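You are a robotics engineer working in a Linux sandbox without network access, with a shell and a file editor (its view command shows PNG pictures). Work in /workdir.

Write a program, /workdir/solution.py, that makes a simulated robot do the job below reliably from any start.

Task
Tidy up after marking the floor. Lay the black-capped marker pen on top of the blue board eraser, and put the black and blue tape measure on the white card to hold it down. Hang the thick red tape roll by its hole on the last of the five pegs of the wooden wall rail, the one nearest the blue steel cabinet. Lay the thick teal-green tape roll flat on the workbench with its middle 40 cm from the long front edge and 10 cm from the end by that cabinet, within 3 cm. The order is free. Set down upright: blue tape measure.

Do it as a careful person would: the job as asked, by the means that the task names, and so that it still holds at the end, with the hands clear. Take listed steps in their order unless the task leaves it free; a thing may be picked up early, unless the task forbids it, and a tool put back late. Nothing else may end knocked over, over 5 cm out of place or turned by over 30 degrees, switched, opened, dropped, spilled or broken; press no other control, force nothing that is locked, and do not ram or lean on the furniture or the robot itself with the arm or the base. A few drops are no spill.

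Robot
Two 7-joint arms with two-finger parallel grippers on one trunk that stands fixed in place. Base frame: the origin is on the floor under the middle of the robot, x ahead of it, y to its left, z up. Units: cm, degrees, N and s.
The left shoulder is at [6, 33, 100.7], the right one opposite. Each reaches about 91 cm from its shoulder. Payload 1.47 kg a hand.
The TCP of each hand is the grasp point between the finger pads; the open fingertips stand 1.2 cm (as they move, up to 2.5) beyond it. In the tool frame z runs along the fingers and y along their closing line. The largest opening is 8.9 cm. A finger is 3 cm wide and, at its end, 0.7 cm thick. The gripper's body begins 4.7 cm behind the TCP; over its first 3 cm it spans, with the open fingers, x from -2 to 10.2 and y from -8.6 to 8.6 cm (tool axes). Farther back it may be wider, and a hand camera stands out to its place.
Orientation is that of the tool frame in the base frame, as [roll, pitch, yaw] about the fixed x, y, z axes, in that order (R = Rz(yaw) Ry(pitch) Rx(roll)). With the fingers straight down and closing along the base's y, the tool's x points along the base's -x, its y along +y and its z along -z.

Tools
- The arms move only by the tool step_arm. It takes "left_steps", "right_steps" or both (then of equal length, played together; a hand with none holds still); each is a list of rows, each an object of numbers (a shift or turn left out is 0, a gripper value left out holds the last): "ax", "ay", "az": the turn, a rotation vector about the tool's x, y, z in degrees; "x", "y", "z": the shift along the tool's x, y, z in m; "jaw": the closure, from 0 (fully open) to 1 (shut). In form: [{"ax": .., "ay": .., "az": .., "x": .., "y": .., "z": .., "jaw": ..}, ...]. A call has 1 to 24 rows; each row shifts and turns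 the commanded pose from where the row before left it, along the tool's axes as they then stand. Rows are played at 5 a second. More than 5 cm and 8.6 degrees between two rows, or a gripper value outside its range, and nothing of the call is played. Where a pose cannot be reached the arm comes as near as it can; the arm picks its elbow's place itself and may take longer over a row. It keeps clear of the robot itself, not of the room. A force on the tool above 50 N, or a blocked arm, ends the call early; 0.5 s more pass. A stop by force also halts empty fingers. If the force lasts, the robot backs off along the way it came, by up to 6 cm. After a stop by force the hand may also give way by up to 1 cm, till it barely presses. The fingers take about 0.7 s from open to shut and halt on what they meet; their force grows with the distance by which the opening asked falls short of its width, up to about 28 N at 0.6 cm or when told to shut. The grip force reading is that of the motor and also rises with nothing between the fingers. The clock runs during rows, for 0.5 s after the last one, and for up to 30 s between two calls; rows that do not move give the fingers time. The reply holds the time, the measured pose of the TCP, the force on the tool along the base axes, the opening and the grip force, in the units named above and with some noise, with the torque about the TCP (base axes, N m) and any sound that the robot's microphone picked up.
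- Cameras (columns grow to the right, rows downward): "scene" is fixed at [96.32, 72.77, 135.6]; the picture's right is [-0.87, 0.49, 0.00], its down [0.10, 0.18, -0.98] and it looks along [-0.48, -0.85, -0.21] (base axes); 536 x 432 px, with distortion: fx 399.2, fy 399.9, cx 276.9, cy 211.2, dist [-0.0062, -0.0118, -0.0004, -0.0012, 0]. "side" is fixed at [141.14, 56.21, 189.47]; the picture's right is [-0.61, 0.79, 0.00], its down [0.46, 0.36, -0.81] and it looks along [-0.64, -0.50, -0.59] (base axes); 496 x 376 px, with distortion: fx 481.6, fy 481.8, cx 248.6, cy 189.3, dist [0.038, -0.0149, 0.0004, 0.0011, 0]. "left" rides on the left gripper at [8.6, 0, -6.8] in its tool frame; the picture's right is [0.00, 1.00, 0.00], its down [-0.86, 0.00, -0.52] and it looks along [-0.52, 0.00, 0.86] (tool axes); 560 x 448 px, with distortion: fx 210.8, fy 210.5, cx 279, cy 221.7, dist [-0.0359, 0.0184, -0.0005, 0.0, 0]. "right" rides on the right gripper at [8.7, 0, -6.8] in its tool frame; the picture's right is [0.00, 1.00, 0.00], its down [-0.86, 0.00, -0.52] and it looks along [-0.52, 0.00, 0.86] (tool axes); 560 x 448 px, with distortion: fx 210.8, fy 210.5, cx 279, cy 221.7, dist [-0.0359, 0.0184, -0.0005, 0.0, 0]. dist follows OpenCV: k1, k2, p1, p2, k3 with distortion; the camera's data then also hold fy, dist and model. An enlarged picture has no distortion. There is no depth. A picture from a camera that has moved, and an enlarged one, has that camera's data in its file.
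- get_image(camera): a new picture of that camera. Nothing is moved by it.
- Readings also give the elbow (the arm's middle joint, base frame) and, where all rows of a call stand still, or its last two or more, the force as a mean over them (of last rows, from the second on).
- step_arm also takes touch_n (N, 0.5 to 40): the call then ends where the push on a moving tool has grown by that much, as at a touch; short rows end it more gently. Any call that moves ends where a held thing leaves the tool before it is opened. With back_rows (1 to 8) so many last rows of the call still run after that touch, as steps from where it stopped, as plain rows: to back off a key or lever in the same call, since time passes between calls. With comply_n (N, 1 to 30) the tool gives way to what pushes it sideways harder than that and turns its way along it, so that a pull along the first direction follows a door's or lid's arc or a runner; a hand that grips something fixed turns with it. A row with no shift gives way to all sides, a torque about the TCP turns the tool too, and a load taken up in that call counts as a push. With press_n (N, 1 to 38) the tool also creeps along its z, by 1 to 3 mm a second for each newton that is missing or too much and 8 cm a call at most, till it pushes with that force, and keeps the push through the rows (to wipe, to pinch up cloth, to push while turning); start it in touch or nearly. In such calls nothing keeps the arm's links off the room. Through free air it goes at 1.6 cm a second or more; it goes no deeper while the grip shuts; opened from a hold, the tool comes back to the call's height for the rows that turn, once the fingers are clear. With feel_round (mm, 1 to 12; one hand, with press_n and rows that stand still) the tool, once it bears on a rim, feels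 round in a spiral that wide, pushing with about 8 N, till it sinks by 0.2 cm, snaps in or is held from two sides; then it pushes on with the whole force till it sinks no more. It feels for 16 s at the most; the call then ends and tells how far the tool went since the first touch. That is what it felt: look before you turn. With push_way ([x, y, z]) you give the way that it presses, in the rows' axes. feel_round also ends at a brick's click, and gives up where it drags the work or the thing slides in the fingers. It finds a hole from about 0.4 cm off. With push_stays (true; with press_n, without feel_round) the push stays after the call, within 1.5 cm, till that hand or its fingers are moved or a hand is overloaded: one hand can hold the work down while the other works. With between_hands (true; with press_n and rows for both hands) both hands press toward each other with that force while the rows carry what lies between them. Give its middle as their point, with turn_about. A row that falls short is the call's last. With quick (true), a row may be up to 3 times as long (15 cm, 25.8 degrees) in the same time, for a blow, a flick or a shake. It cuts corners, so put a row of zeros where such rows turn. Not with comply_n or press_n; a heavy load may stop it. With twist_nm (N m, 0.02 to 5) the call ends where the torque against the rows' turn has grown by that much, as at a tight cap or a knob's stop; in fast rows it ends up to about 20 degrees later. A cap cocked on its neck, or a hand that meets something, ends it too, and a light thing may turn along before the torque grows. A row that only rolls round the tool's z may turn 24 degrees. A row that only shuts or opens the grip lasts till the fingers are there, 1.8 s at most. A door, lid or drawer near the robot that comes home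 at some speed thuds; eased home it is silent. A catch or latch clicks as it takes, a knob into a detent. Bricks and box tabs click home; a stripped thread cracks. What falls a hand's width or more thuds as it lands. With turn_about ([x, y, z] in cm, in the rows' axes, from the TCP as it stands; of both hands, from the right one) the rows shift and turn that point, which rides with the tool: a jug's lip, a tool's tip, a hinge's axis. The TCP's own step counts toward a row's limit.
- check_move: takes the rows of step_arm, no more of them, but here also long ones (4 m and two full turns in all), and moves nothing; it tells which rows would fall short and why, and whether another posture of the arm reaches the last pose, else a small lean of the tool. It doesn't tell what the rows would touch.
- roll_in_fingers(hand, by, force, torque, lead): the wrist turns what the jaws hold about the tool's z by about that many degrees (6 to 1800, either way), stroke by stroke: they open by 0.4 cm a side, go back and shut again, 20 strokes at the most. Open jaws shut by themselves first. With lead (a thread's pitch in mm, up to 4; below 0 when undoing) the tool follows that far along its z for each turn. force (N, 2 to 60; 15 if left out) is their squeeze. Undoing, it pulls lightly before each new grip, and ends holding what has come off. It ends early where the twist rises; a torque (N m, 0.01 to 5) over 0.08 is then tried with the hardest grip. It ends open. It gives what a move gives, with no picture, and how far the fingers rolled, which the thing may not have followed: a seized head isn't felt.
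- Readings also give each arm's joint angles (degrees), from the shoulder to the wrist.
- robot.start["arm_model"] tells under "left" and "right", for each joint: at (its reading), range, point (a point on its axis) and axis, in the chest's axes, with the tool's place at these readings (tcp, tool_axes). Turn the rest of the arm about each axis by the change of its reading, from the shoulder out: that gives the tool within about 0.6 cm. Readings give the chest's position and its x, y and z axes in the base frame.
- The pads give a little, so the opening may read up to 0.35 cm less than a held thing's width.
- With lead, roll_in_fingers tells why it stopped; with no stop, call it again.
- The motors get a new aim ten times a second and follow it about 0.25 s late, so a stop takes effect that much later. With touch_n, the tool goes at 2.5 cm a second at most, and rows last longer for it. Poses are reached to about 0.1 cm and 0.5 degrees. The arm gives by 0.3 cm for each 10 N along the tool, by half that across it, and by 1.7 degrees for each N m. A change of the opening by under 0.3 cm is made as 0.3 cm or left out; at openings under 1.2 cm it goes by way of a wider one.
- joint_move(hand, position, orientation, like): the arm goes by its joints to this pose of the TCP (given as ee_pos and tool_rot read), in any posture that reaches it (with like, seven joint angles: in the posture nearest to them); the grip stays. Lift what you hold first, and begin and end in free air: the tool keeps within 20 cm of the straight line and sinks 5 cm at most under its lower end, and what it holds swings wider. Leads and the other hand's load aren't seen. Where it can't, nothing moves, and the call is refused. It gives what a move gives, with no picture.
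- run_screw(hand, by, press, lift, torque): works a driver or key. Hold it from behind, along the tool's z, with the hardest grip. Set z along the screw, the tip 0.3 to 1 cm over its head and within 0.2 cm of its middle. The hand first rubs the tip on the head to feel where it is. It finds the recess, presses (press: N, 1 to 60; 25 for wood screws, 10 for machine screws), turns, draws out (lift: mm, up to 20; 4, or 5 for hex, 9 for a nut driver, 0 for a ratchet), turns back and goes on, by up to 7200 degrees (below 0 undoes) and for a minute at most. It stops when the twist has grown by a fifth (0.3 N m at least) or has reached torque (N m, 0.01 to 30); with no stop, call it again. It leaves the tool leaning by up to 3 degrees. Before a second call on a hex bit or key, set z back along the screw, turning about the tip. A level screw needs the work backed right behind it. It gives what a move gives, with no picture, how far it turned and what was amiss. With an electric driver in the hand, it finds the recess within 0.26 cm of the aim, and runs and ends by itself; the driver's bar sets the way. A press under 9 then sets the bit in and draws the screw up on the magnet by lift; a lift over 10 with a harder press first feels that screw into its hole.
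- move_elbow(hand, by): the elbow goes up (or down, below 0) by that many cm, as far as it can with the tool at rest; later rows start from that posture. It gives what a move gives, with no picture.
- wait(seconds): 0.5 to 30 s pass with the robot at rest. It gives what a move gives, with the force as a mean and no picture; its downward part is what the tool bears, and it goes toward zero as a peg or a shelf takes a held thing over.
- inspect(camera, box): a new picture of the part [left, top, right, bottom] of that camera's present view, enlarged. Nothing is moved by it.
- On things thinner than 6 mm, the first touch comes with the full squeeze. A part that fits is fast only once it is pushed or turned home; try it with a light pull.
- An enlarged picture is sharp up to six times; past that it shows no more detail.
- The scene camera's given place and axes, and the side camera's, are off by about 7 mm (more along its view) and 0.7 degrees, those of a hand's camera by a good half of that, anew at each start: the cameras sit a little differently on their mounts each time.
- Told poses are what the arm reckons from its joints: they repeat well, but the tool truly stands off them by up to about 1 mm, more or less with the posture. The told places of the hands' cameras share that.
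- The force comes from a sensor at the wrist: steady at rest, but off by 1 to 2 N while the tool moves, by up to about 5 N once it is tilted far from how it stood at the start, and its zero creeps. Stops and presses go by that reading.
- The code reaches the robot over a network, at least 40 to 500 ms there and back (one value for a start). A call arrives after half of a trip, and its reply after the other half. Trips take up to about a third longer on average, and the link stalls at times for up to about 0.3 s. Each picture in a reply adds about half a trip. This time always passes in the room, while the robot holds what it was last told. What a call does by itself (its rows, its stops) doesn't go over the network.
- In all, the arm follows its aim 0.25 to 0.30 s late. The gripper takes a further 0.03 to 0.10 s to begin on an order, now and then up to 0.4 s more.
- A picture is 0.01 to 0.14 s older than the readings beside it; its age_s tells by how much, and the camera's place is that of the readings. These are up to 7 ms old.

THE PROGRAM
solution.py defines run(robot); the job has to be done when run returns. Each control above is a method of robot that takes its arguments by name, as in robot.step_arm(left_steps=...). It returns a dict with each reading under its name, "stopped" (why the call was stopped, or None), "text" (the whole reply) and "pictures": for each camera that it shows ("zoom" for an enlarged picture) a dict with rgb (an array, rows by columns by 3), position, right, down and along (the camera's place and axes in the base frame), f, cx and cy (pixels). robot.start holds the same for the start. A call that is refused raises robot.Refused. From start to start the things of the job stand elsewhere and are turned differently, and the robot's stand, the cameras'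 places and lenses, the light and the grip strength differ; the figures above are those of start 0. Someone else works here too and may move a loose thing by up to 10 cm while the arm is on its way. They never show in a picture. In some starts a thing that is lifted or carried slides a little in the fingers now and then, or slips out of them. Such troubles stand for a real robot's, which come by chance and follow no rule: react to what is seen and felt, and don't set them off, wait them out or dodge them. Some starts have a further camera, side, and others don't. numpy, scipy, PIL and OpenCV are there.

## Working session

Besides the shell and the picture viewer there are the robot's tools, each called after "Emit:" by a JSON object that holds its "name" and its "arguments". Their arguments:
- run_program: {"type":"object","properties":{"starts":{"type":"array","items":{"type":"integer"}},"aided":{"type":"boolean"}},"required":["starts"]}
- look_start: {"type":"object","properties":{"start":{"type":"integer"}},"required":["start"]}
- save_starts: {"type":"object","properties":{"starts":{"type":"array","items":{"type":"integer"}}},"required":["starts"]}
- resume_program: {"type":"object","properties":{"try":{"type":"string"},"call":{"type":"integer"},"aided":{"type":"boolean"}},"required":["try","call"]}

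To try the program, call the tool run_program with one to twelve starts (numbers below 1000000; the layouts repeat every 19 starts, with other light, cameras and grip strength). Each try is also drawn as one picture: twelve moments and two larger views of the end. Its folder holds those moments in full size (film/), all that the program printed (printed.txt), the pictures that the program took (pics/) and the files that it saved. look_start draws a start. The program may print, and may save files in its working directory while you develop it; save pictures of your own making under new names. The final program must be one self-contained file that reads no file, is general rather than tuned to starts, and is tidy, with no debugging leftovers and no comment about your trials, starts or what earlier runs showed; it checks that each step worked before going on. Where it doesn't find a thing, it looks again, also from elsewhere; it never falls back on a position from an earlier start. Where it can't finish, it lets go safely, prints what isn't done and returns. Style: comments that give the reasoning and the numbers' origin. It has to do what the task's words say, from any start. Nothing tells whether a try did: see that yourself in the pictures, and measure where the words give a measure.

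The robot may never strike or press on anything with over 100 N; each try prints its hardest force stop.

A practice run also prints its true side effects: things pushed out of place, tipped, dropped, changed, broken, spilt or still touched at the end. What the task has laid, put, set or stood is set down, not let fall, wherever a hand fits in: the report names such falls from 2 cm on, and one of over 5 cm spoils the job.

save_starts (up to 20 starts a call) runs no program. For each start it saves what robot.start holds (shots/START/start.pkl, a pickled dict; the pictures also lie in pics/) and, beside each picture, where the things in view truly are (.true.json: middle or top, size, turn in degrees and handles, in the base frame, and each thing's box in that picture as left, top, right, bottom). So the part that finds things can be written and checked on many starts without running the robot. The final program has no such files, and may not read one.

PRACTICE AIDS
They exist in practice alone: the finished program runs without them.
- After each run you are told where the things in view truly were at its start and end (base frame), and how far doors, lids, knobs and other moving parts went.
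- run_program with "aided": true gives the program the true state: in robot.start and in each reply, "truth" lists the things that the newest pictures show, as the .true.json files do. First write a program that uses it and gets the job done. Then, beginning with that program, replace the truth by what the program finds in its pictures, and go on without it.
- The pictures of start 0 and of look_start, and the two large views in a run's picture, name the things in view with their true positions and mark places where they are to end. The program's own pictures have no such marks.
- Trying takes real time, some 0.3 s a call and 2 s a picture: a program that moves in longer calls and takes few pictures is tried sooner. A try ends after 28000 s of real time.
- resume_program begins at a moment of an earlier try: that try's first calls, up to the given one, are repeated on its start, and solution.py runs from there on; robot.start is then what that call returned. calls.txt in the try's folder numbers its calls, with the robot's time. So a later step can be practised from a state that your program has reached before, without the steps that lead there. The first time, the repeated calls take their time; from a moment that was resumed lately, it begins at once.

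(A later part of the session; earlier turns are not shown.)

View /workdir/m107b.png

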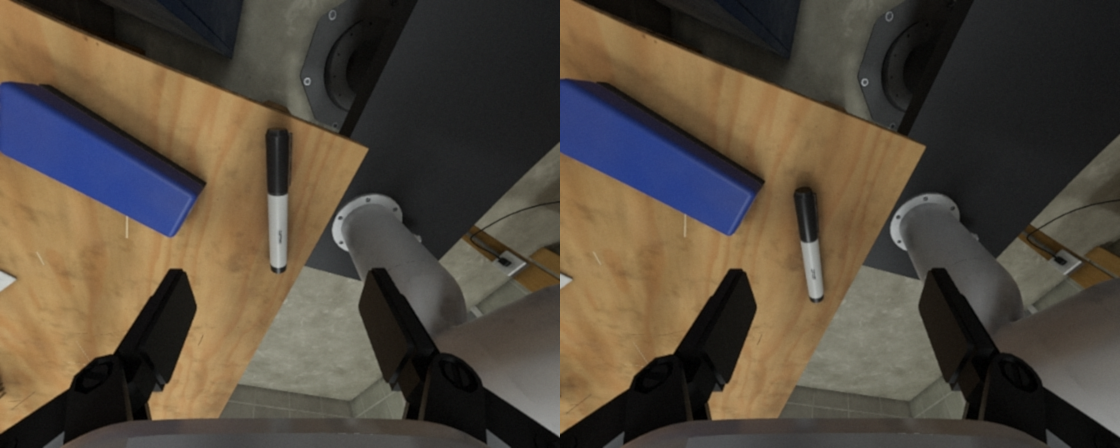

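Emit:
{"name": "run_program", "arguments": {"starts": [112,113,114,115,116,117,118,4321,90210,555555,777001,31337], "aided": false}}

```text
start 112: the program ran to its end; ended at 190 s after 95 calls; force stops 0; side effects: none; picture: runs/025_start112/film.png
truly, at the start (base frame, cm): marker pen middle [22.8, 30.6, 90.9], turned 111.0 degrees; board eraser middle [36.5, 34.1, 91.5], turned -180.0 degrees; tape measure middle [45.4, 29.7, 93.3], turned -111.0 degrees; index card middle [44.3, 51.9, 90.1], turned 174.0 degrees; floor tape roll middle [61.6, 33.0, 92.5], turned -151.0 degrees; fifth tape peg top [86.5, 45.0, 130.6], turned -90.0 degrees; floor tape roll middle [27.9, 47.3, 92.5], turned -3.0 degrees
truly, at the end (base frame, cm): marker pen middle [36.7, 34.0, 93.9], turned 90.0 degrees; board eraser middle [36.5, 34.1, 91.5], turned 180.0 degrees; tape measure middle [44.3, 52.0, 93.6], turned -36.0 degrees; index card middle [44.3, 51.9, 90.1], turned 174.0 degrees; floor tape roll middle [85.4, 45.0, 127.0], turned -87.0 degrees; fifth tape peg top [86.5, 45.0, 130.6], turned -90.0 degrees; floor tape roll middle [60.3, 35.2, 92.5], turned 10.0 degrees
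truly, parts that move: equipment cleaner bottle trigger turns from 0 (shut) to 20 (open) degrees: -0 at the start, -0 to -0 on the way, -0 at the end; first aid cabinet door turns from 0 (shut) to 105 (open) degrees: 0 at the start, 0 to 0 on the way, 0 at the end
All four things are in place.

start 113: the program ran to its end; ended at 205 s after 111 calls; force stops 0; side effects: none; picture: runs/025_start113/film.png
truly, at the start (base frame, cm): marker pen middle [40.9, 5.8, 90.9], turned -61.0 degrees; board eraser middle [51.4, -8.3, 91.5], turned 80.0 degrees; tape measure middle [77.8, -8.9, 93.3], turned -41.0 degrees; index card middle [68.7, 2.8, 90.1], turned 35.0 degrees; floor tape roll middle [71.1, -18.2, 92.5], turned 177.0 degrees; fifth tape peg top [93.0, -29.3, 130.6], turned -135.0 degrees; floor tape roll middle [58.9, 15.8, 92.5], turned 41.0 degrees; rubber stamp middle [48.1, -33.9, 93.8], turned -135.0 degrees; lid middle [55.2, -66.5, 108.3], turned 135.0 degrees
truly, at the end (base frame, cm): marker pen middle [51.5, -8.4, 93.9], turned -9.0 degrees; board eraser middle [51.4, -8.3, 91.5], turned 80.0 degrees; tape measure middle [68.6, 2.9, 93.6], turned -10.0 degrees; index card middle [68.7, 2.8, 90.1], turned 35.0 degrees; floor tape roll middle [92.2, -28.6, 127.0], turned -122.0 degrees; fifth tape peg top [93.0, -29.3, 130.6], turned -135.0 degrees; floor tape roll middle [67.2, -17.3, 92.5], turned 1.0 degrees; first aid cabinet door middle [43.6, -70.5, 148.0], turned to 0.0 degrees (shut 0.0, open 105.0); lid middle [55.2, -66.5, 108.3], turned 135.0 degrees; rubber stamp middle [48.1, -33.9, 93.8], turned -135.0 degrees; drink bottle middle [55.2, -66.5, 99.4], turned 135.0 degrees
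truly, parts that move: first aid cabinet door turns from 0 (shut) to 105 (open) degrees: 0 at the start, 0 to 0 on the way, 0 at the end; second drawer slides from 0 (shut) to 455 (open) mm: 0 at the start, 0 to 0 on the way, 0 at the end
All four things are in place.

start 114: the program ran to its end; ended at 190 s after 100 calls; force stops 0; side effects: none; picture: runs/025_start114/film.png
truly, at the start (base frame, cm): marker pen middle [38.2, 1.7, 90.9], turned 46.0 degrees; board eraser middle [46.4, -5.2, 91.5], turned 135.0 degrees; tape measure middle [56.1, -22.0, 93.3], turned 176.0 degrees; index card middle [69.0, 4.9, 90.1], turned -106.0 degrees; floor tape roll middle [72.6, -16.8, 92.5], turned -172.0 degrees; fifth tape peg top [89.4, -32.9, 130.6], turned -135.0 degrees; floor tape roll middle [49.3, 11.4, 92.5], turned 128.0 degrees
truly, at the end (base frame, cm): marker pen middle [46.5, -5.3, 93.9], turned 47.0 degrees; board eraser middle [46.4, -5.2, 91.5], turned 135.0 degrees; tape measure middle [69.2, 5.0, 93.6], turned 74.0 degrees; index card middle [69.0, 4.9, 90.1], turned -106.0 degrees; floor tape roll middle [88.5, -32.0, 127.0], turned -129.0 degrees; fifth tape peg top [89.4, -32.9, 130.6], turned -135.0 degrees; floor tape roll middle [63.8, -21.1, 92.5], turned 99.0 degrees; lid middle [51.6, -70.0, 108.3], turned 135.0 degrees; first aid cabinet door middle [40.0, -74.1, 148.0], turned to 0.0 degrees (shut 0.0, open 105.0); rubber stamp middle [44.5, -37.5, 93.8], turned -135.0 degrees; drink bottle middle [51.6, -70.0, 99.4], turned 135.0 degrees
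truly, parts that move: first aid cabinet door turns from 0 (shut) to 105 (open) degrees: 0 at the start, 0 to 0 on the way, 0 at the end; equipment cleaner bottle trigger turns from 0 (shut) to 20 (open) degrees: -0 at the start, -0 to -0 on the way, -0 at the end
All four things are in place.

start 115: the program ran to its end; ended at 225 s after 109 calls; force stops 0; side effects: none; picture: runs/025_start115/film.png
truly, at the start (base frame, cm): marker pen middle [41.7, 4.1, 90.9], turned -141.0 degrees; board eraser middle [49.8, -14.4, 91.5], turned -173.0 degrees; tape measure middle [59.6, -9.0, 93.3], turned 110.0 degrees; index card middle [71.1, 4.1, 90.1], turned 104.0 degrees; floor tape roll middle [68.2, -20.1, 92.5], turned 122.0 degrees; fifth tape peg top [89.4, -32.9, 130.6], turned -135.0 degrees; floor tape roll middle [55.3, 13.4, 92.5], turned 26.0 degrees; workbench top top [143.2, 44.2, 90.0], turned 135.0 degrees
truly, at the end (base frame, cm): marker pen middle [49.4, -14.4, 93.9], turned -86.0 degrees; board eraser middle [49.8, -14.4, 91.5], turned -173.0 degrees; tape measure middle [71.3, 3.7, 93.6], turned 118.0 degrees; index card middle [71.1, 4.1, 90.1], turned 104.0 degrees; floor tape roll middle [88.3, -31.7, 127.0], turned 49.0 degrees; fifth tape peg top [89.4, -32.9, 130.6], turned -135.0 degrees; floor tape roll middle [63.7, -21.5, 92.5], turned -2.0 degrees; workbench top top [143.2, 44.2, 90.0], turned 135.0 degrees; lid middle [51.6, -70.0, 108.3], turned 135.0 degrees; first aid cabinet door middle [40.0, -74.1, 148.0], turned to 0.0 degrees (shut 0.0, open 105.0); rubber stamp middle [44.5, -37.5, 93.8], turned -135.0 degrees; drink bottle middle [51.6, -70.0, 99.4], turned 135.0 degrees
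truly, parts that move: first aid cabinet door turns from 0 (shut) to 105 (open) degrees: 0 at the start, 0 to 0 on the way, 0 at the end; top drawer slides from 0 (shut) to 455 (open) mm: 0 at the start, 0 to 0 on the way, 0 at the end
All four things are in place.

start 116: the program ran to its end; ended at 165 s after 94 calls; force stops 0; side effects: none; picture: runs/025_start116/film.png
truly, at the start (base frame, cm): marker pen middle [26.4, 25.0, 90.9], turned -101.0 degrees; board eraser middle [34.5, 30.2, 91.5], turned -6.0 degrees; tape measure middle [46.7, 34.0, 93.3], turned 117.0 degrees; index card middle [45.7, 53.6, 90.1], turned 128.0 degrees; floor tape roll middle [63.3, 32.6, 92.5], turned 61.0 degrees; fifth tape peg top [86.5, 40.0, 130.6], turned -90.0 degrees; floor tape roll middle [27.8, 45.1, 92.5], turned 13.0 degrees; workbench top top [70.0, 132.5, 90.0], turned -180.0 degrees
truly, at the end (base frame, cm): marker pen middle [34.5, 30.5, 93.9], turned -95.0 degrees; board eraser middle [34.5, 30.2, 91.5], turned -6.0 degrees; tape measure middle [45.7, 53.6, 93.6], turned 128.0 degrees; index card middle [45.7, 53.6, 90.1], turned 128.0 degrees; floor tape roll middle [85.7, 40.1, 127.0], turned 89.0 degrees; fifth tape peg top [86.5, 40.0, 130.6], turned -90.0 degrees; floor tape roll middle [60.4, 30.1, 92.5], turned -75.0 degrees
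truly, parts that move: first aid cabinet door turns from 0 (shut) to 105 (open) degrees: 0 at the start, 0 to 0 on the way, 0 at the end
All four things are in place.

start 117: the program ran to its end; ended at 207 s after 123 calls; force stops 0; side effects: none; picture: runs/025_start117/film.png
truly, at the start (base frame, cm): marker pen middle [36.5, 2.4, 90.9], turned -130.0 degrees; board eraser middle [52.0, 1.2, 91.5], turned 16.0 degrees; tape measure middle [50.4, -14.2, 93.3], turned -160.0 degrees; index card middle [69.6, 5.8, 90.1], turned -50.0 degrees; floor tape roll middle [70.1, -14.7, 92.5], turned 176.0 degrees; fifth tape peg top [89.4, -32.9, 130.6], turned -135.0 degrees; floor tape roll middle [55.8, 19.7, 92.5], turned 57.0 degrees
truly, at the end (base frame, cm): marker pen middle [51.8, 1.2, 93.9], turned -73.0 degrees; board eraser middle [52.0, 1.2, 91.5], turned 16.0 degrees; tape measure middle [69.7, 6.0, 93.6], turned -170.0 degrees; index card middle [69.6, 5.8, 90.1], turned -50.0 degrees; floor tape roll middle [88.4, -31.9, 127.0], turned -137.0 degrees; fifth tape peg top [89.4, -32.9, 130.6], turned -135.0 degrees; floor tape roll middle [63.7, -21.2, 92.5], turned 1.0 degrees; lid middle [51.6, -70.0, 108.3], turned 135.0 degrees; first aid cabinet door middle [40.0, -74.1, 148.0], turned to 0.0 degrees (shut 0.0, open 105.0); rubber stamp middle [44.5, -37.5, 93.8], turned -135.0 degrees; drink bottle middle [51.6, -70.0, 99.4], turned 135.0 degrees
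truly, parts that move: first aid cabinet door turns from 0 (shut) to 105 (open) degrees: 0 at the start, 0 to 0 on the way, 0 at the end; top drawer slides from 0 (shut) to 455 (open) mm: 0 at the start, 0 to 0 on the way, 0 at the end; equipment cleaner bottle trigger turns from 0 (shut) to 20 (open) degrees: -0 at the start, -0 to -0 on the way, -0 at the end; second drawer slides from 0 (shut) to 455 (open) mm: 0 at the start, 0 to 0 on the way, 0 at the end
At 100 s: the tape measure slipped out of the fingers.
All four things are in place.

start 118: the program ran to its end; ended at 189 s after 100 calls; force stops 0; side effects: none; picture: runs/025_start118/film.png
truly, at the start (base frame, cm): marker pen middle [32.5, -5.3, 90.9], turned -54.0 degrees; board eraser middle [44.8, -16.3, 91.5], turned -136.0 degrees; tape measure middle [56.0, -11.3, 93.3], turned -77.0 degrees; index card middle [73.4, -16.4, 90.1], turned -120.0 degrees; floor tape roll middle [58.4, -28.6, 92.5], turned -78.0 degrees; fifth tape peg top [85.9, -36.4, 130.6], turned -135.0 degrees; floor tape roll middle [43.8, 6.2, 92.5], turned 141.0 degrees
truly, at the end (base frame, cm): marker pen middle [44.6, -16.1, 93.9], turned -45.0 degrees; board eraser middle [44.8, -16.3, 91.5], turned -136.0 degrees; tape measure middle [73.3, -16.5, 93.6], turned -45.0 degrees; index card middle [73.4, -16.4, 90.1], turned -120.0 degrees; floor tape roll middle [84.9, -35.5, 127.0], turned 41.0 degrees; fifth tape peg top [85.9, -36.4, 130.6], turned -135.0 degrees; floor tape roll middle [60.2, -24.6, 92.5], turned 95.0 degrees; rubber stamp middle [41.0, -41.0, 93.8], turned -135.0 degrees; lid middle [48.1, -73.5, 108.3], turned 135.0 degrees; first aid cabinet door middle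 [36.5, -77.6, 148.0], turned to 0.0 degrees (shut 0.0, open 105.0); drink bottle middle [48.1, -73.5, 99.4], turned 135.0 degrees
truly, parts that move: top drawer slides from 0 (shut) to 455 (open) mm: 0 at the start, 0 to 0 on the way, 0 at the end; second drawer slides from 0 (shut) to 455 (open) mm: 0 at the start, 0 to 0 on the way, 0 at the end; first aid cabinet door turns from 0 (shut) to 105 (open) degrees: 0 at the start, 0 to 0 on the way, 0 at the end
All four things are in place.

start 4321: the program ran to its end; ended at 185 s after 104 calls; force stops 0; side effects: none; picture: runs/025_start4321/film.png
truly, at the start (base frame, cm): marker pen middle [44.8, 5.4, 90.9], turned -134.0 degrees; board eraser middle [51.0, -19.4, 91.5], turned 47.0 degrees; tape measure middle [57.1, -14.3, 93.3], turned 127.0 degrees; index card middle [80.0, 2.8, 90.1], turned -114.0 degrees; floor tape roll middle [67.5, -23.4, 92.5], turned -124.0 degrees; fifth tape peg top [93.0, -36.4, 130.6], turned -135.0 degrees; floor tape roll middle [60.5, 3.1, 92.5], turned 97.0 degrees; workbench top top [146.7, 40.7, 90.0], turned 135.0 degrees
truly, at the end (base frame, cm): marker pen middle [50.9, -19.3, 93.9], turned 137.0 degrees; board eraser middle [51.0, -19.4, 91.5], turned 47.0 degrees; tape measure middle [80.3, 2.9, 93.6], turned 157.0 degrees; index card middle [80.1, 2.8, 90.1], turned -114.0 degrees; floor tape roll middle [92.0, -35.3, 127.0], turned -120.0 degrees; fifth tape peg top [93.0, -36.4, 130.6], turned -135.0 degrees; floor tape roll middle [67.1, -24.8, 92.5], turned 50.0 degrees; rubber stamp middle [48.1, -41.0, 93.8], turned -135.0 degrees; lid middle [55.2, -73.5, 108.3], turned 135.0 degrees; first aid cabinet door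 middle [43.6, -77.6, 148.0], turned to 0.0 degrees (shut 0.0, open 105.0)
truly, parts that move: top drawer slides from 0 (shut) to 455 (open) mm: 0 at the start, 0 to 0 on the way, 0 at the end; second drawer slides from 0 (shut) to 455 (open) mm: 0 at the start, 0 to 0 on the way, 0 at the end; equipment cleaner bottle trigger turns from 0 (shut) to 20 (open) degrees: -0 at the start, -0 to -0 on the way, -0 at the end; first aid cabinet door turns from 0 (shut) to 105 (open) degrees: 0 at the start, 0 to 0 on the way, 0 at the end
All four things are in place.

start 90210: the program ran to its end; ended at 218 s after 106 calls; force stops 0; side effects: none; picture: runs/025_start90210/film.png
truly, at the start (base frame, cm): marker pen middle [22.8, 30.6, 90.9], turned 111.0 degrees; board eraser middle [36.5, 34.1, 91.5], turned -180.0 degrees; tape measure middle [45.4, 29.7, 93.3], turned -111.0 degrees; index card middle [44.3, 51.9, 90.1], turned 174.0 degrees; floor tape roll middle [61.6, 33.0, 92.5], turned -151.0 degrees; fifth tape peg top [86.5, 45.0, 130.6], turned -90.0 degrees; floor tape roll middle [27.9, 47.3, 92.5], turned -3.0 degrees; workbench top top [70.0, 137.5, 90.0], turned -180.0 degrees
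truly, at the end (base frame, cm): marker pen middle [36.8, 34.1, 93.9], turned 91.0 degrees; board eraser middle [36.5, 34.1, 91.5], turned 180.0 degrees; tape measure middle [44.2, 52.0, 93.6], turned -36.0 degrees; index card middle [44.3, 51.9, 90.1], turned 174.0 degrees; floor tape roll middle [85.2, 45.0, 127.0], turned 96.0 degrees; fifth tape peg top [86.5, 45.0, 130.6], turned -90.0 degrees; floor tape roll middle [60.4, 35.2, 92.5], turned 10.0 degrees; workbench top top [70.0, 137.5, 90.0], turned -180.0 degrees
truly, parts that move: first aid cabinet door turns from 0 (shut) to 105 (open) degrees: 0 at the start, 0 to 0 on the way, 0 at the end
At 160 s: the marker is not between the fingers.
All four things are in place.

start 555555: the program ran to its end; ended at 193 s after 96 calls; force stops 0; side effects: none; picture: runs/025_start555555/film.png
truly, at the start (base frame, cm): marker pen middle [42.6, -5.4, 90.9], turned 44.0 degrees; board eraser middle [49.9, -8.7, 91.5], turned 135.0 degrees; tape measure middle [57.8, -18.2, 93.3], turned 69.0 degrees; index card middle [79.6, -10.5, 90.1], turned -9.0 degrees; floor tape roll middle [68.3, -23.6, 92.5], turned 134.0 degrees; fifth tape peg top [93.0, -36.4, 130.6], turned -135.0 degrees; floor tape roll middle [55.4, 9.8, 92.5], turned 85.0 degrees
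truly, at the end (base frame, cm): marker pen middle [50.2, -8.7, 93.9], turned 45.0 degrees; board eraser middle [49.9, -8.7, 91.5], turned 135.0 degrees; tape measure middle [79.9, -10.4, 93.6], turned -175.0 degrees; index card middle [79.6, -10.5, 90.1], turned -9.0 degrees; floor tape roll middle [91.7, -35.1, 127.0], turned -128.0 degrees; fifth tape peg top [93.0, -36.4, 130.6], turned -135.0 degrees; floor tape roll middle [66.8, -24.7, 92.5], turned 22.0 degrees; rubber stamp middle [48.1, -41.0, 93.8], turned -135.0 degrees; lid middle [55.2, -73.5, 108.3], turned 135.0 degrees; first aid cabinet door middle [43.6, -77.6, 148.0], turned to 0.0 degrees (shut 0.0, open 105.0)
truly, parts that move: top drawer slides from 0 (shut) to 455 (open) mm: 0 at the start, 0 to 0 on the way, 0 at the end; second drawer slides from 0 (shut) to 455 (open) mm: 0 at the start, 0 to 0 on the way, 0 at the end; equipment cleaner bottle trigger turns from 0 (shut) to 20 (open) degrees: -0 at the start, -0 to -0 on the way, -0 at the end; first aid cabinet door turns from 0 (shut) to 105 (open) degrees: 0 at the start, 0 to 0 on the way, 0 at the end
All four things are in place.

start 777001: the program ran to its end; ended at 172 s after 96 calls; force stops 0; side effects: none; picture: runs/025_start777001/film.png
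truly, at the start (base frame, cm): marker pen middle [39.5, -1.7, 90.9], turned -160.0 degrees; board eraser middle [47.2, -13.3, 91.5], turned 49.0 degrees; tape measure middle [80.6, -22.5, 93.3], turned -99.0 degrees; index card middle [70.7, -6.8, 90.1], turned 109.0 degrees; floor tape roll middle [67.2, -24.7, 92.5], turned -45.0 degrees; fifth tape peg top [93.0, -36.4, 130.6], turned -135.0 degrees; floor tape roll middle [55.2, 9.2, 92.5], turned -89.0 degrees; workbench top top [146.7, 40.7, 90.0], turned 135.0 degrees
truly, at the end (base frame, cm): marker pen middle [47.3, -13.3, 93.9], turned 138.0 degrees; board eraser middle [47.2, -13.3, 91.5], turned 49.0 degrees; tape measure middle [70.7, -6.8, 93.6], turned -71.0 degrees; index card middle [70.7, -6.8, 90.1], turned 109.0 degrees; floor tape roll middle [92.0, -35.4, 127.0], turned 43.0 degrees; fifth tape peg top [93.0, -36.4, 130.6], turned -135.0 degrees; floor tape roll middle [67.2, -24.7, 92.5], turned -136.0 degrees; rubber stamp middle [48.1, -41.0, 93.8], turned -135.0 degrees; lid middle [55.2, -73.5, 108.3], turned 135.0 degrees; first aid cabinet door middle [43.6, -77.6, 148.0], turned to 0.0 degrees (shut 0.0, open 105.0)
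truly, parts that move: top drawer slides from 0 (shut) to 455 (open) mm: 0 at the start, 0 to 0 on the way, 0 at the end; second drawer slides from 0 (shut) to 455 (open) mm: 0 at the start, 0 to 0 on the way, 0 at the end; equipment cleaner bottle trigger turns from 0 (shut) to 20 (open) degrees: -0 at the start, -0 to -0 on the way, -0 at the end; first aid cabinet door turns from 0 (shut) to 105 (open) degrees: 0 at the start, 0 to 0 on the way, 0 at the end
All four things are in place.

start 31337: the program ran to its end; ended at 195 s after 105 calls; force stops 0; side effects: none; picture: runs/025_start31337/film.png
truly, at the start (base frame, cm): marker pen middle [35.7, 0.6, 90.9], turned 80.0 degrees; board eraser middle [46.4, -5.2, 91.5], turned 135.0 degrees; tape measure middle [73.1, -9.7, 93.3], turned -89.0 degrees; index card middle [73.8, 9.1, 90.1], turned 109.0 degrees; floor tape roll middle [60.0, -23.5, 92.5], turned -5.0 degrees; fifth tape peg top [89.4, -32.9, 130.6], turned -135.0 degrees; floor tape roll middle [52.3, 8.3, 92.5], turned 133.0 degrees; workbench top top [143.2, 44.2, 90.0], turned 135.0 degrees
truly, at the end (base frame, cm): marker pen middle [46.7, -5.7, 93.9], turned 44.0 degrees; board eraser middle [46.4, -5.2, 91.5], turned 135.0 degrees; tape measure middle [73.9, 9.4, 93.6], turned -131.0 degrees; index card middle [73.8, 9.1, 90.1], turned 109.0 degrees; floor tape roll middle [88.5, -31.9, 127.0], turned -133.0 degrees; fifth tape peg top [89.4, -32.9, 130.6], turned -135.0 degrees; floor tape roll middle [63.5, -21.0, 92.5], turned 116.0 degrees; workbench top top [143.2, 44.2, 90.0], turned 135.0 degrees; lid middle [51.6, -70.0, 108.3], turned 135.0 degrees; first aid cabinet door middle [40.0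, -74.1, 148.0], turned to 0.0 degrees (shut 0.0, open 105.0); rubber stamp middle [44.5, -37.5, 93.8], turned -135.0 degrees; drink bottle middle [51.6, -70.0, 99.4], turned 135.0 degrees
truly, parts that move: first aid cabinet door turns from 0 (shut) to 105 (open) degrees: 0 at the start, 0 to 0 on the way, 0 at the end; equipment cleaner bottle trigger turns from 0 (shut) to 20 (open) degrees: -0 at the start, -0 to -0 on the way, -0 at the end
All four things are in place.
```

```bash
cd /workdir && cmp solution.py runs/025_start31337/solution.py && cmp solution.py runs/024_start100/solution.py && echo "same as tested"; wc -l solution.py; grep -nE "open\(|pickle|truth|imwrite|np\.save|sleep|TODO|debug|trial|earlier run" solution.py; grep -n "print(" solution.py; grep -nE "^(import|from) " solution.py; cat runs/02[45]_start*/printed.txt | sed 's/At [0-9]* s: //' | sort | uniq -c; sed -n '/^# The job/,$p' solution.py | head -130
```

```text
same as tested
1650 solution.py
1581:            print(f"The {name} or its place was not found.")
1612:            print(f"At {self.body.reading['time_s']:.0f} s: {trouble}.")
1642:        print("Not done: " + ", ".join(undone) if undone else "All four things are in place.")
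12:import itertools
14:import cv2
15:import numpy as np
16:from scipy import ndimage
17:from scipy.optimize import least_squares
18:from scipy.spatial import cKDTree
19:from scipy.spatial.transform import Rotation
     24 All four things are in place.
      1 the fingers met something on the way to the marker.
      3 the marker is not between the fingers.
      3 the tape measure slipped out of the fingers.
# The job
# ---------------------------------------------------------------------------------------------

# The tall rolls go early, which makes room for the fingers; the marker, which could roll off, last.
ORDER = ("red roll", "tape measure", "teal roll", "marker")
TRIES = 7  # for each thing: enough for being moved, slipping and a stopover, each of them twice
# Forces that count as a touch. They lie above the 1 to 2 N by which the sensor is off while the tool
# moves, and are lower the slower the move is.
BUMP, NEAR_TOUCH, TOUCH = 6, 4, 3


class Job:
    """Looks, takes and puts, until every thing is seen in its place."""

    def __init__(self, robot):
        self.room = Room()
        self.body = Body(robot, self.room)
        self.plan = Planner(self.body)
        self.eyes = Eyes(self.body)
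        self.set_down = set()  # things that the hand itself has let go at their goals
        self.last_known = {}  # where to look first for a thing that is lost
        self.viewed_from = []
        self.troubles, self.busy_with = dict.fromkeys(ORDER, 0), ORDER[0]

    # ----- looking

    def look(self, wanted, sights, cost, distance):
        """A picture of these points, from elsewhere than the latest ones."""
        for hand, q in self.plan.viewpoints(wanted, sights, cost, distance, self.viewed_from[-5:]):
            try:
                self.body.travel(hand, q)
            except NoWay:
                continue
            view = self.look_from_here(hand)
            self.viewed_from.append(view.eye)
            return view
        raise Trouble("no arm reaches a viewpoint")

    def look_from_here(self, hand):
        """With empty fingers wide open: so they hide least, and show how the camera sits."""
        if hand not in self.body.held and self.body.opening(hand) < WIDEST - 0.15:
            self.body.set_opening(hand, WIDEST)
        return self.eyes.look(hand)

    def look_down(self, middle, radius, distance):
        """A look at a round patch of the bench, from straight above by choice, else leaning."""
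        way, lean = np.vstack([[0, 0], grid(range(0, 360, 45), (15, 30))]).T
        return self.look(middle + ring(radius, (0,), 16), Rz(way) @ Ry(180 - lean), (lean / 13) ** 2, distance)

    def look_at_rail(self, from_left):
        """A level look at the rail's end, from that many degrees left of straight ahead."""
        room, off = self.room, np.array([0, -7, 7, -14, 14])
        # A wall rail hangs about an arm's reach above a bench.
        middle = room.on_bench(BENCH_DEPTH - 10, 20, 40) if room.peg is None else room.peg[:3, 3]
        # The place where a further peg would be, a hanging roll's top and bottom, and the way in.
        around = np.array([[8, -PEG_SPACING, 0], [0, 0, 6], [0, 0, -9], [-8, PEG_SPACING / 2, 0]])
        wanted = middle + np.vstack([around, -around.sum(0)]) @ room.bench[:3, :3].T  # centred on the peg
        return self.look(wanted, room.bench[:3, :3] @ Rz(off - from_left) @ Ry(90), (off / 6) ** 2, 30)

    def find_bench(self):
        """From high above, at first over the middle of what both arms reach, then round about. Then
        from close by, where a camera's lean matters less, until a look moves the teal roll's spot by
        under half its tolerance."""
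        room = self.room
        for ahead, left in ((50, 12), (40, 0), (45, 35), (60, 15), (45, -25)):
            if room.bench is None:
                self.look_down(np.array([ahead, left, TOP]), 30, 58)
        if room.bench is not None:
            self.look_down(room.on_bench(26, 20), 26, 48)
            for _ in range(3):
                before = room.on_bench(*TEAL_SPOT)
                self.look_down(room.on_bench(14, 14), 17, 31)
                if norm(room.on_bench(*TEAL_SPOT) - before) < 1.5:
                    return
        raise Trouble("the workbench's corner was not found")

    def find_things(self, names):
        """Look where they were last, then over the bench part by part, until these things are seen."""
        room = self.room
        places = [self.last_known.pop(name) for name in names if name not in room.things and name in self.last_known]
        # Overlapping patches of 30 cm that cover what the arms reach, from the near corner outward.
        patches = (12, 14), (34, 14), (16, 38), (40, 40), (24, 20), (58, 18), (28, 66)
        places += [room.on_bench(x, y) for x, y in patches]
        for place in places:
            if all(name in room.things for name in names):
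                return
            if place[2] > TOP + HANGING:
                self.look_at_rail(15)
            else:
                self.look_down(place * [1, 1, 0] + TOP * UP, 15, 30)

    def find_peg(self):
        """Views from both sides, about 45 degrees apart, give the peg's distance."""
        views = [self.look_at_rail(22)]
        for from_left in (-22, 0, 30, -30):
            views.append(self.look_at_rail(from_left))
            for earlier in views[:-1]:
                self.eyes.find_peg([earlier, views[-1]])
                if self.room.peg is not None:
                    return
        raise Trouble("the rail's last peg was not found")

    def in_place(self, name):
        """Whether the thing was last seen where the task wants it."""
        things = self.room.things
        if name not in things or BEARER.get(name, name) not in things:
            return False
        at = things[name]
        if name == "red roll" and self.room.peg is not None:
            x, y, z = (inv(self.room.peg) @ at)[:3, 3]  # behind the bend, with the rod well inside the hole
            return x > 0 and abs(y) < 2.5 and abs(z + HOLE) < 2.5
        if name not in self.set_down or at[2, 2] < 0.9:  # it only fell there, or is not the right way up
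            return False
        if name == "teal roll":  # the task's 3 cm, less what the roll's and the corner's places may be off
            return norm(at[:3, 3] - self.room.on_bench(*TEAL_SPOT, HALF[name][2])) < 2.2
        # Its middle is within the middle half of the bearer's length, and 1 cm inside the long edges.
        bearer = HALF[BEARER[name]]
        offset = (inv(things[BEARER[name]]) @ at)[:3, 3] - (bearer + HALF[name]) * UP
        return (np.abs(offset) < [3.0, bearer[1] - 1.0, 1.0]).all()

    # ----- handling

    def take(self, name, goals):
        """Grip and lift the thing in a way that suits these goals; gives the hand. It is looked at from
        just above and again between the fingers, since someone may have moved it meanwhile."""
        body, things, grips = self.body, self.room.things, GRIPS[name]
        _, hand, i = self.plan.choose(name, things[name], goals)
        arm, planned = body.arms[hand], things[name]
        self.last_known[name] = planned[:3, 3]
        body.travel(hand, arm.posture(hover_over(arm, planned @ grips.tool[i]))[0])
```

View /workdir/runs/025_start117/film.png

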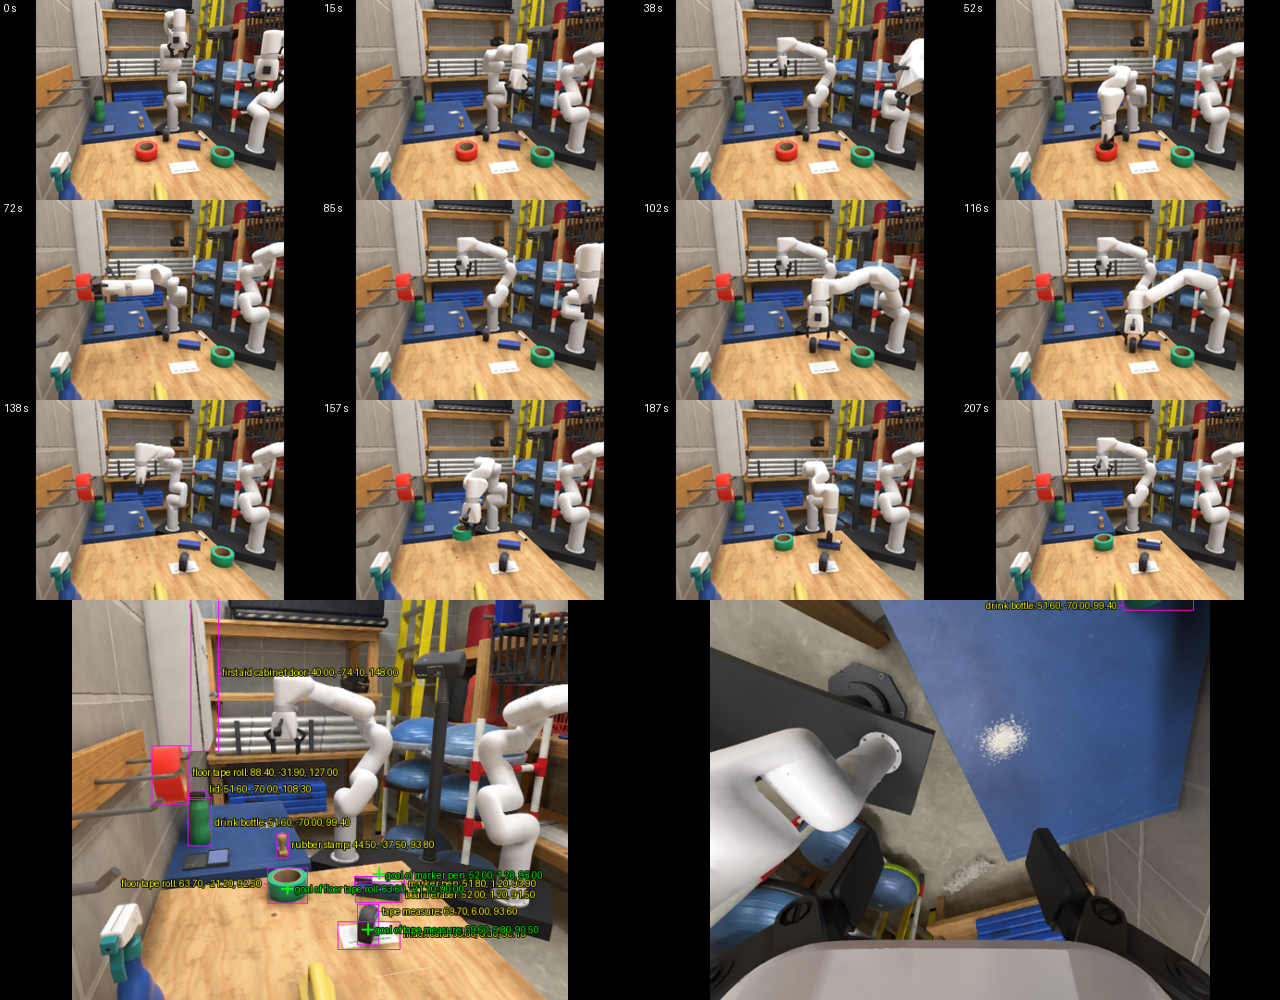

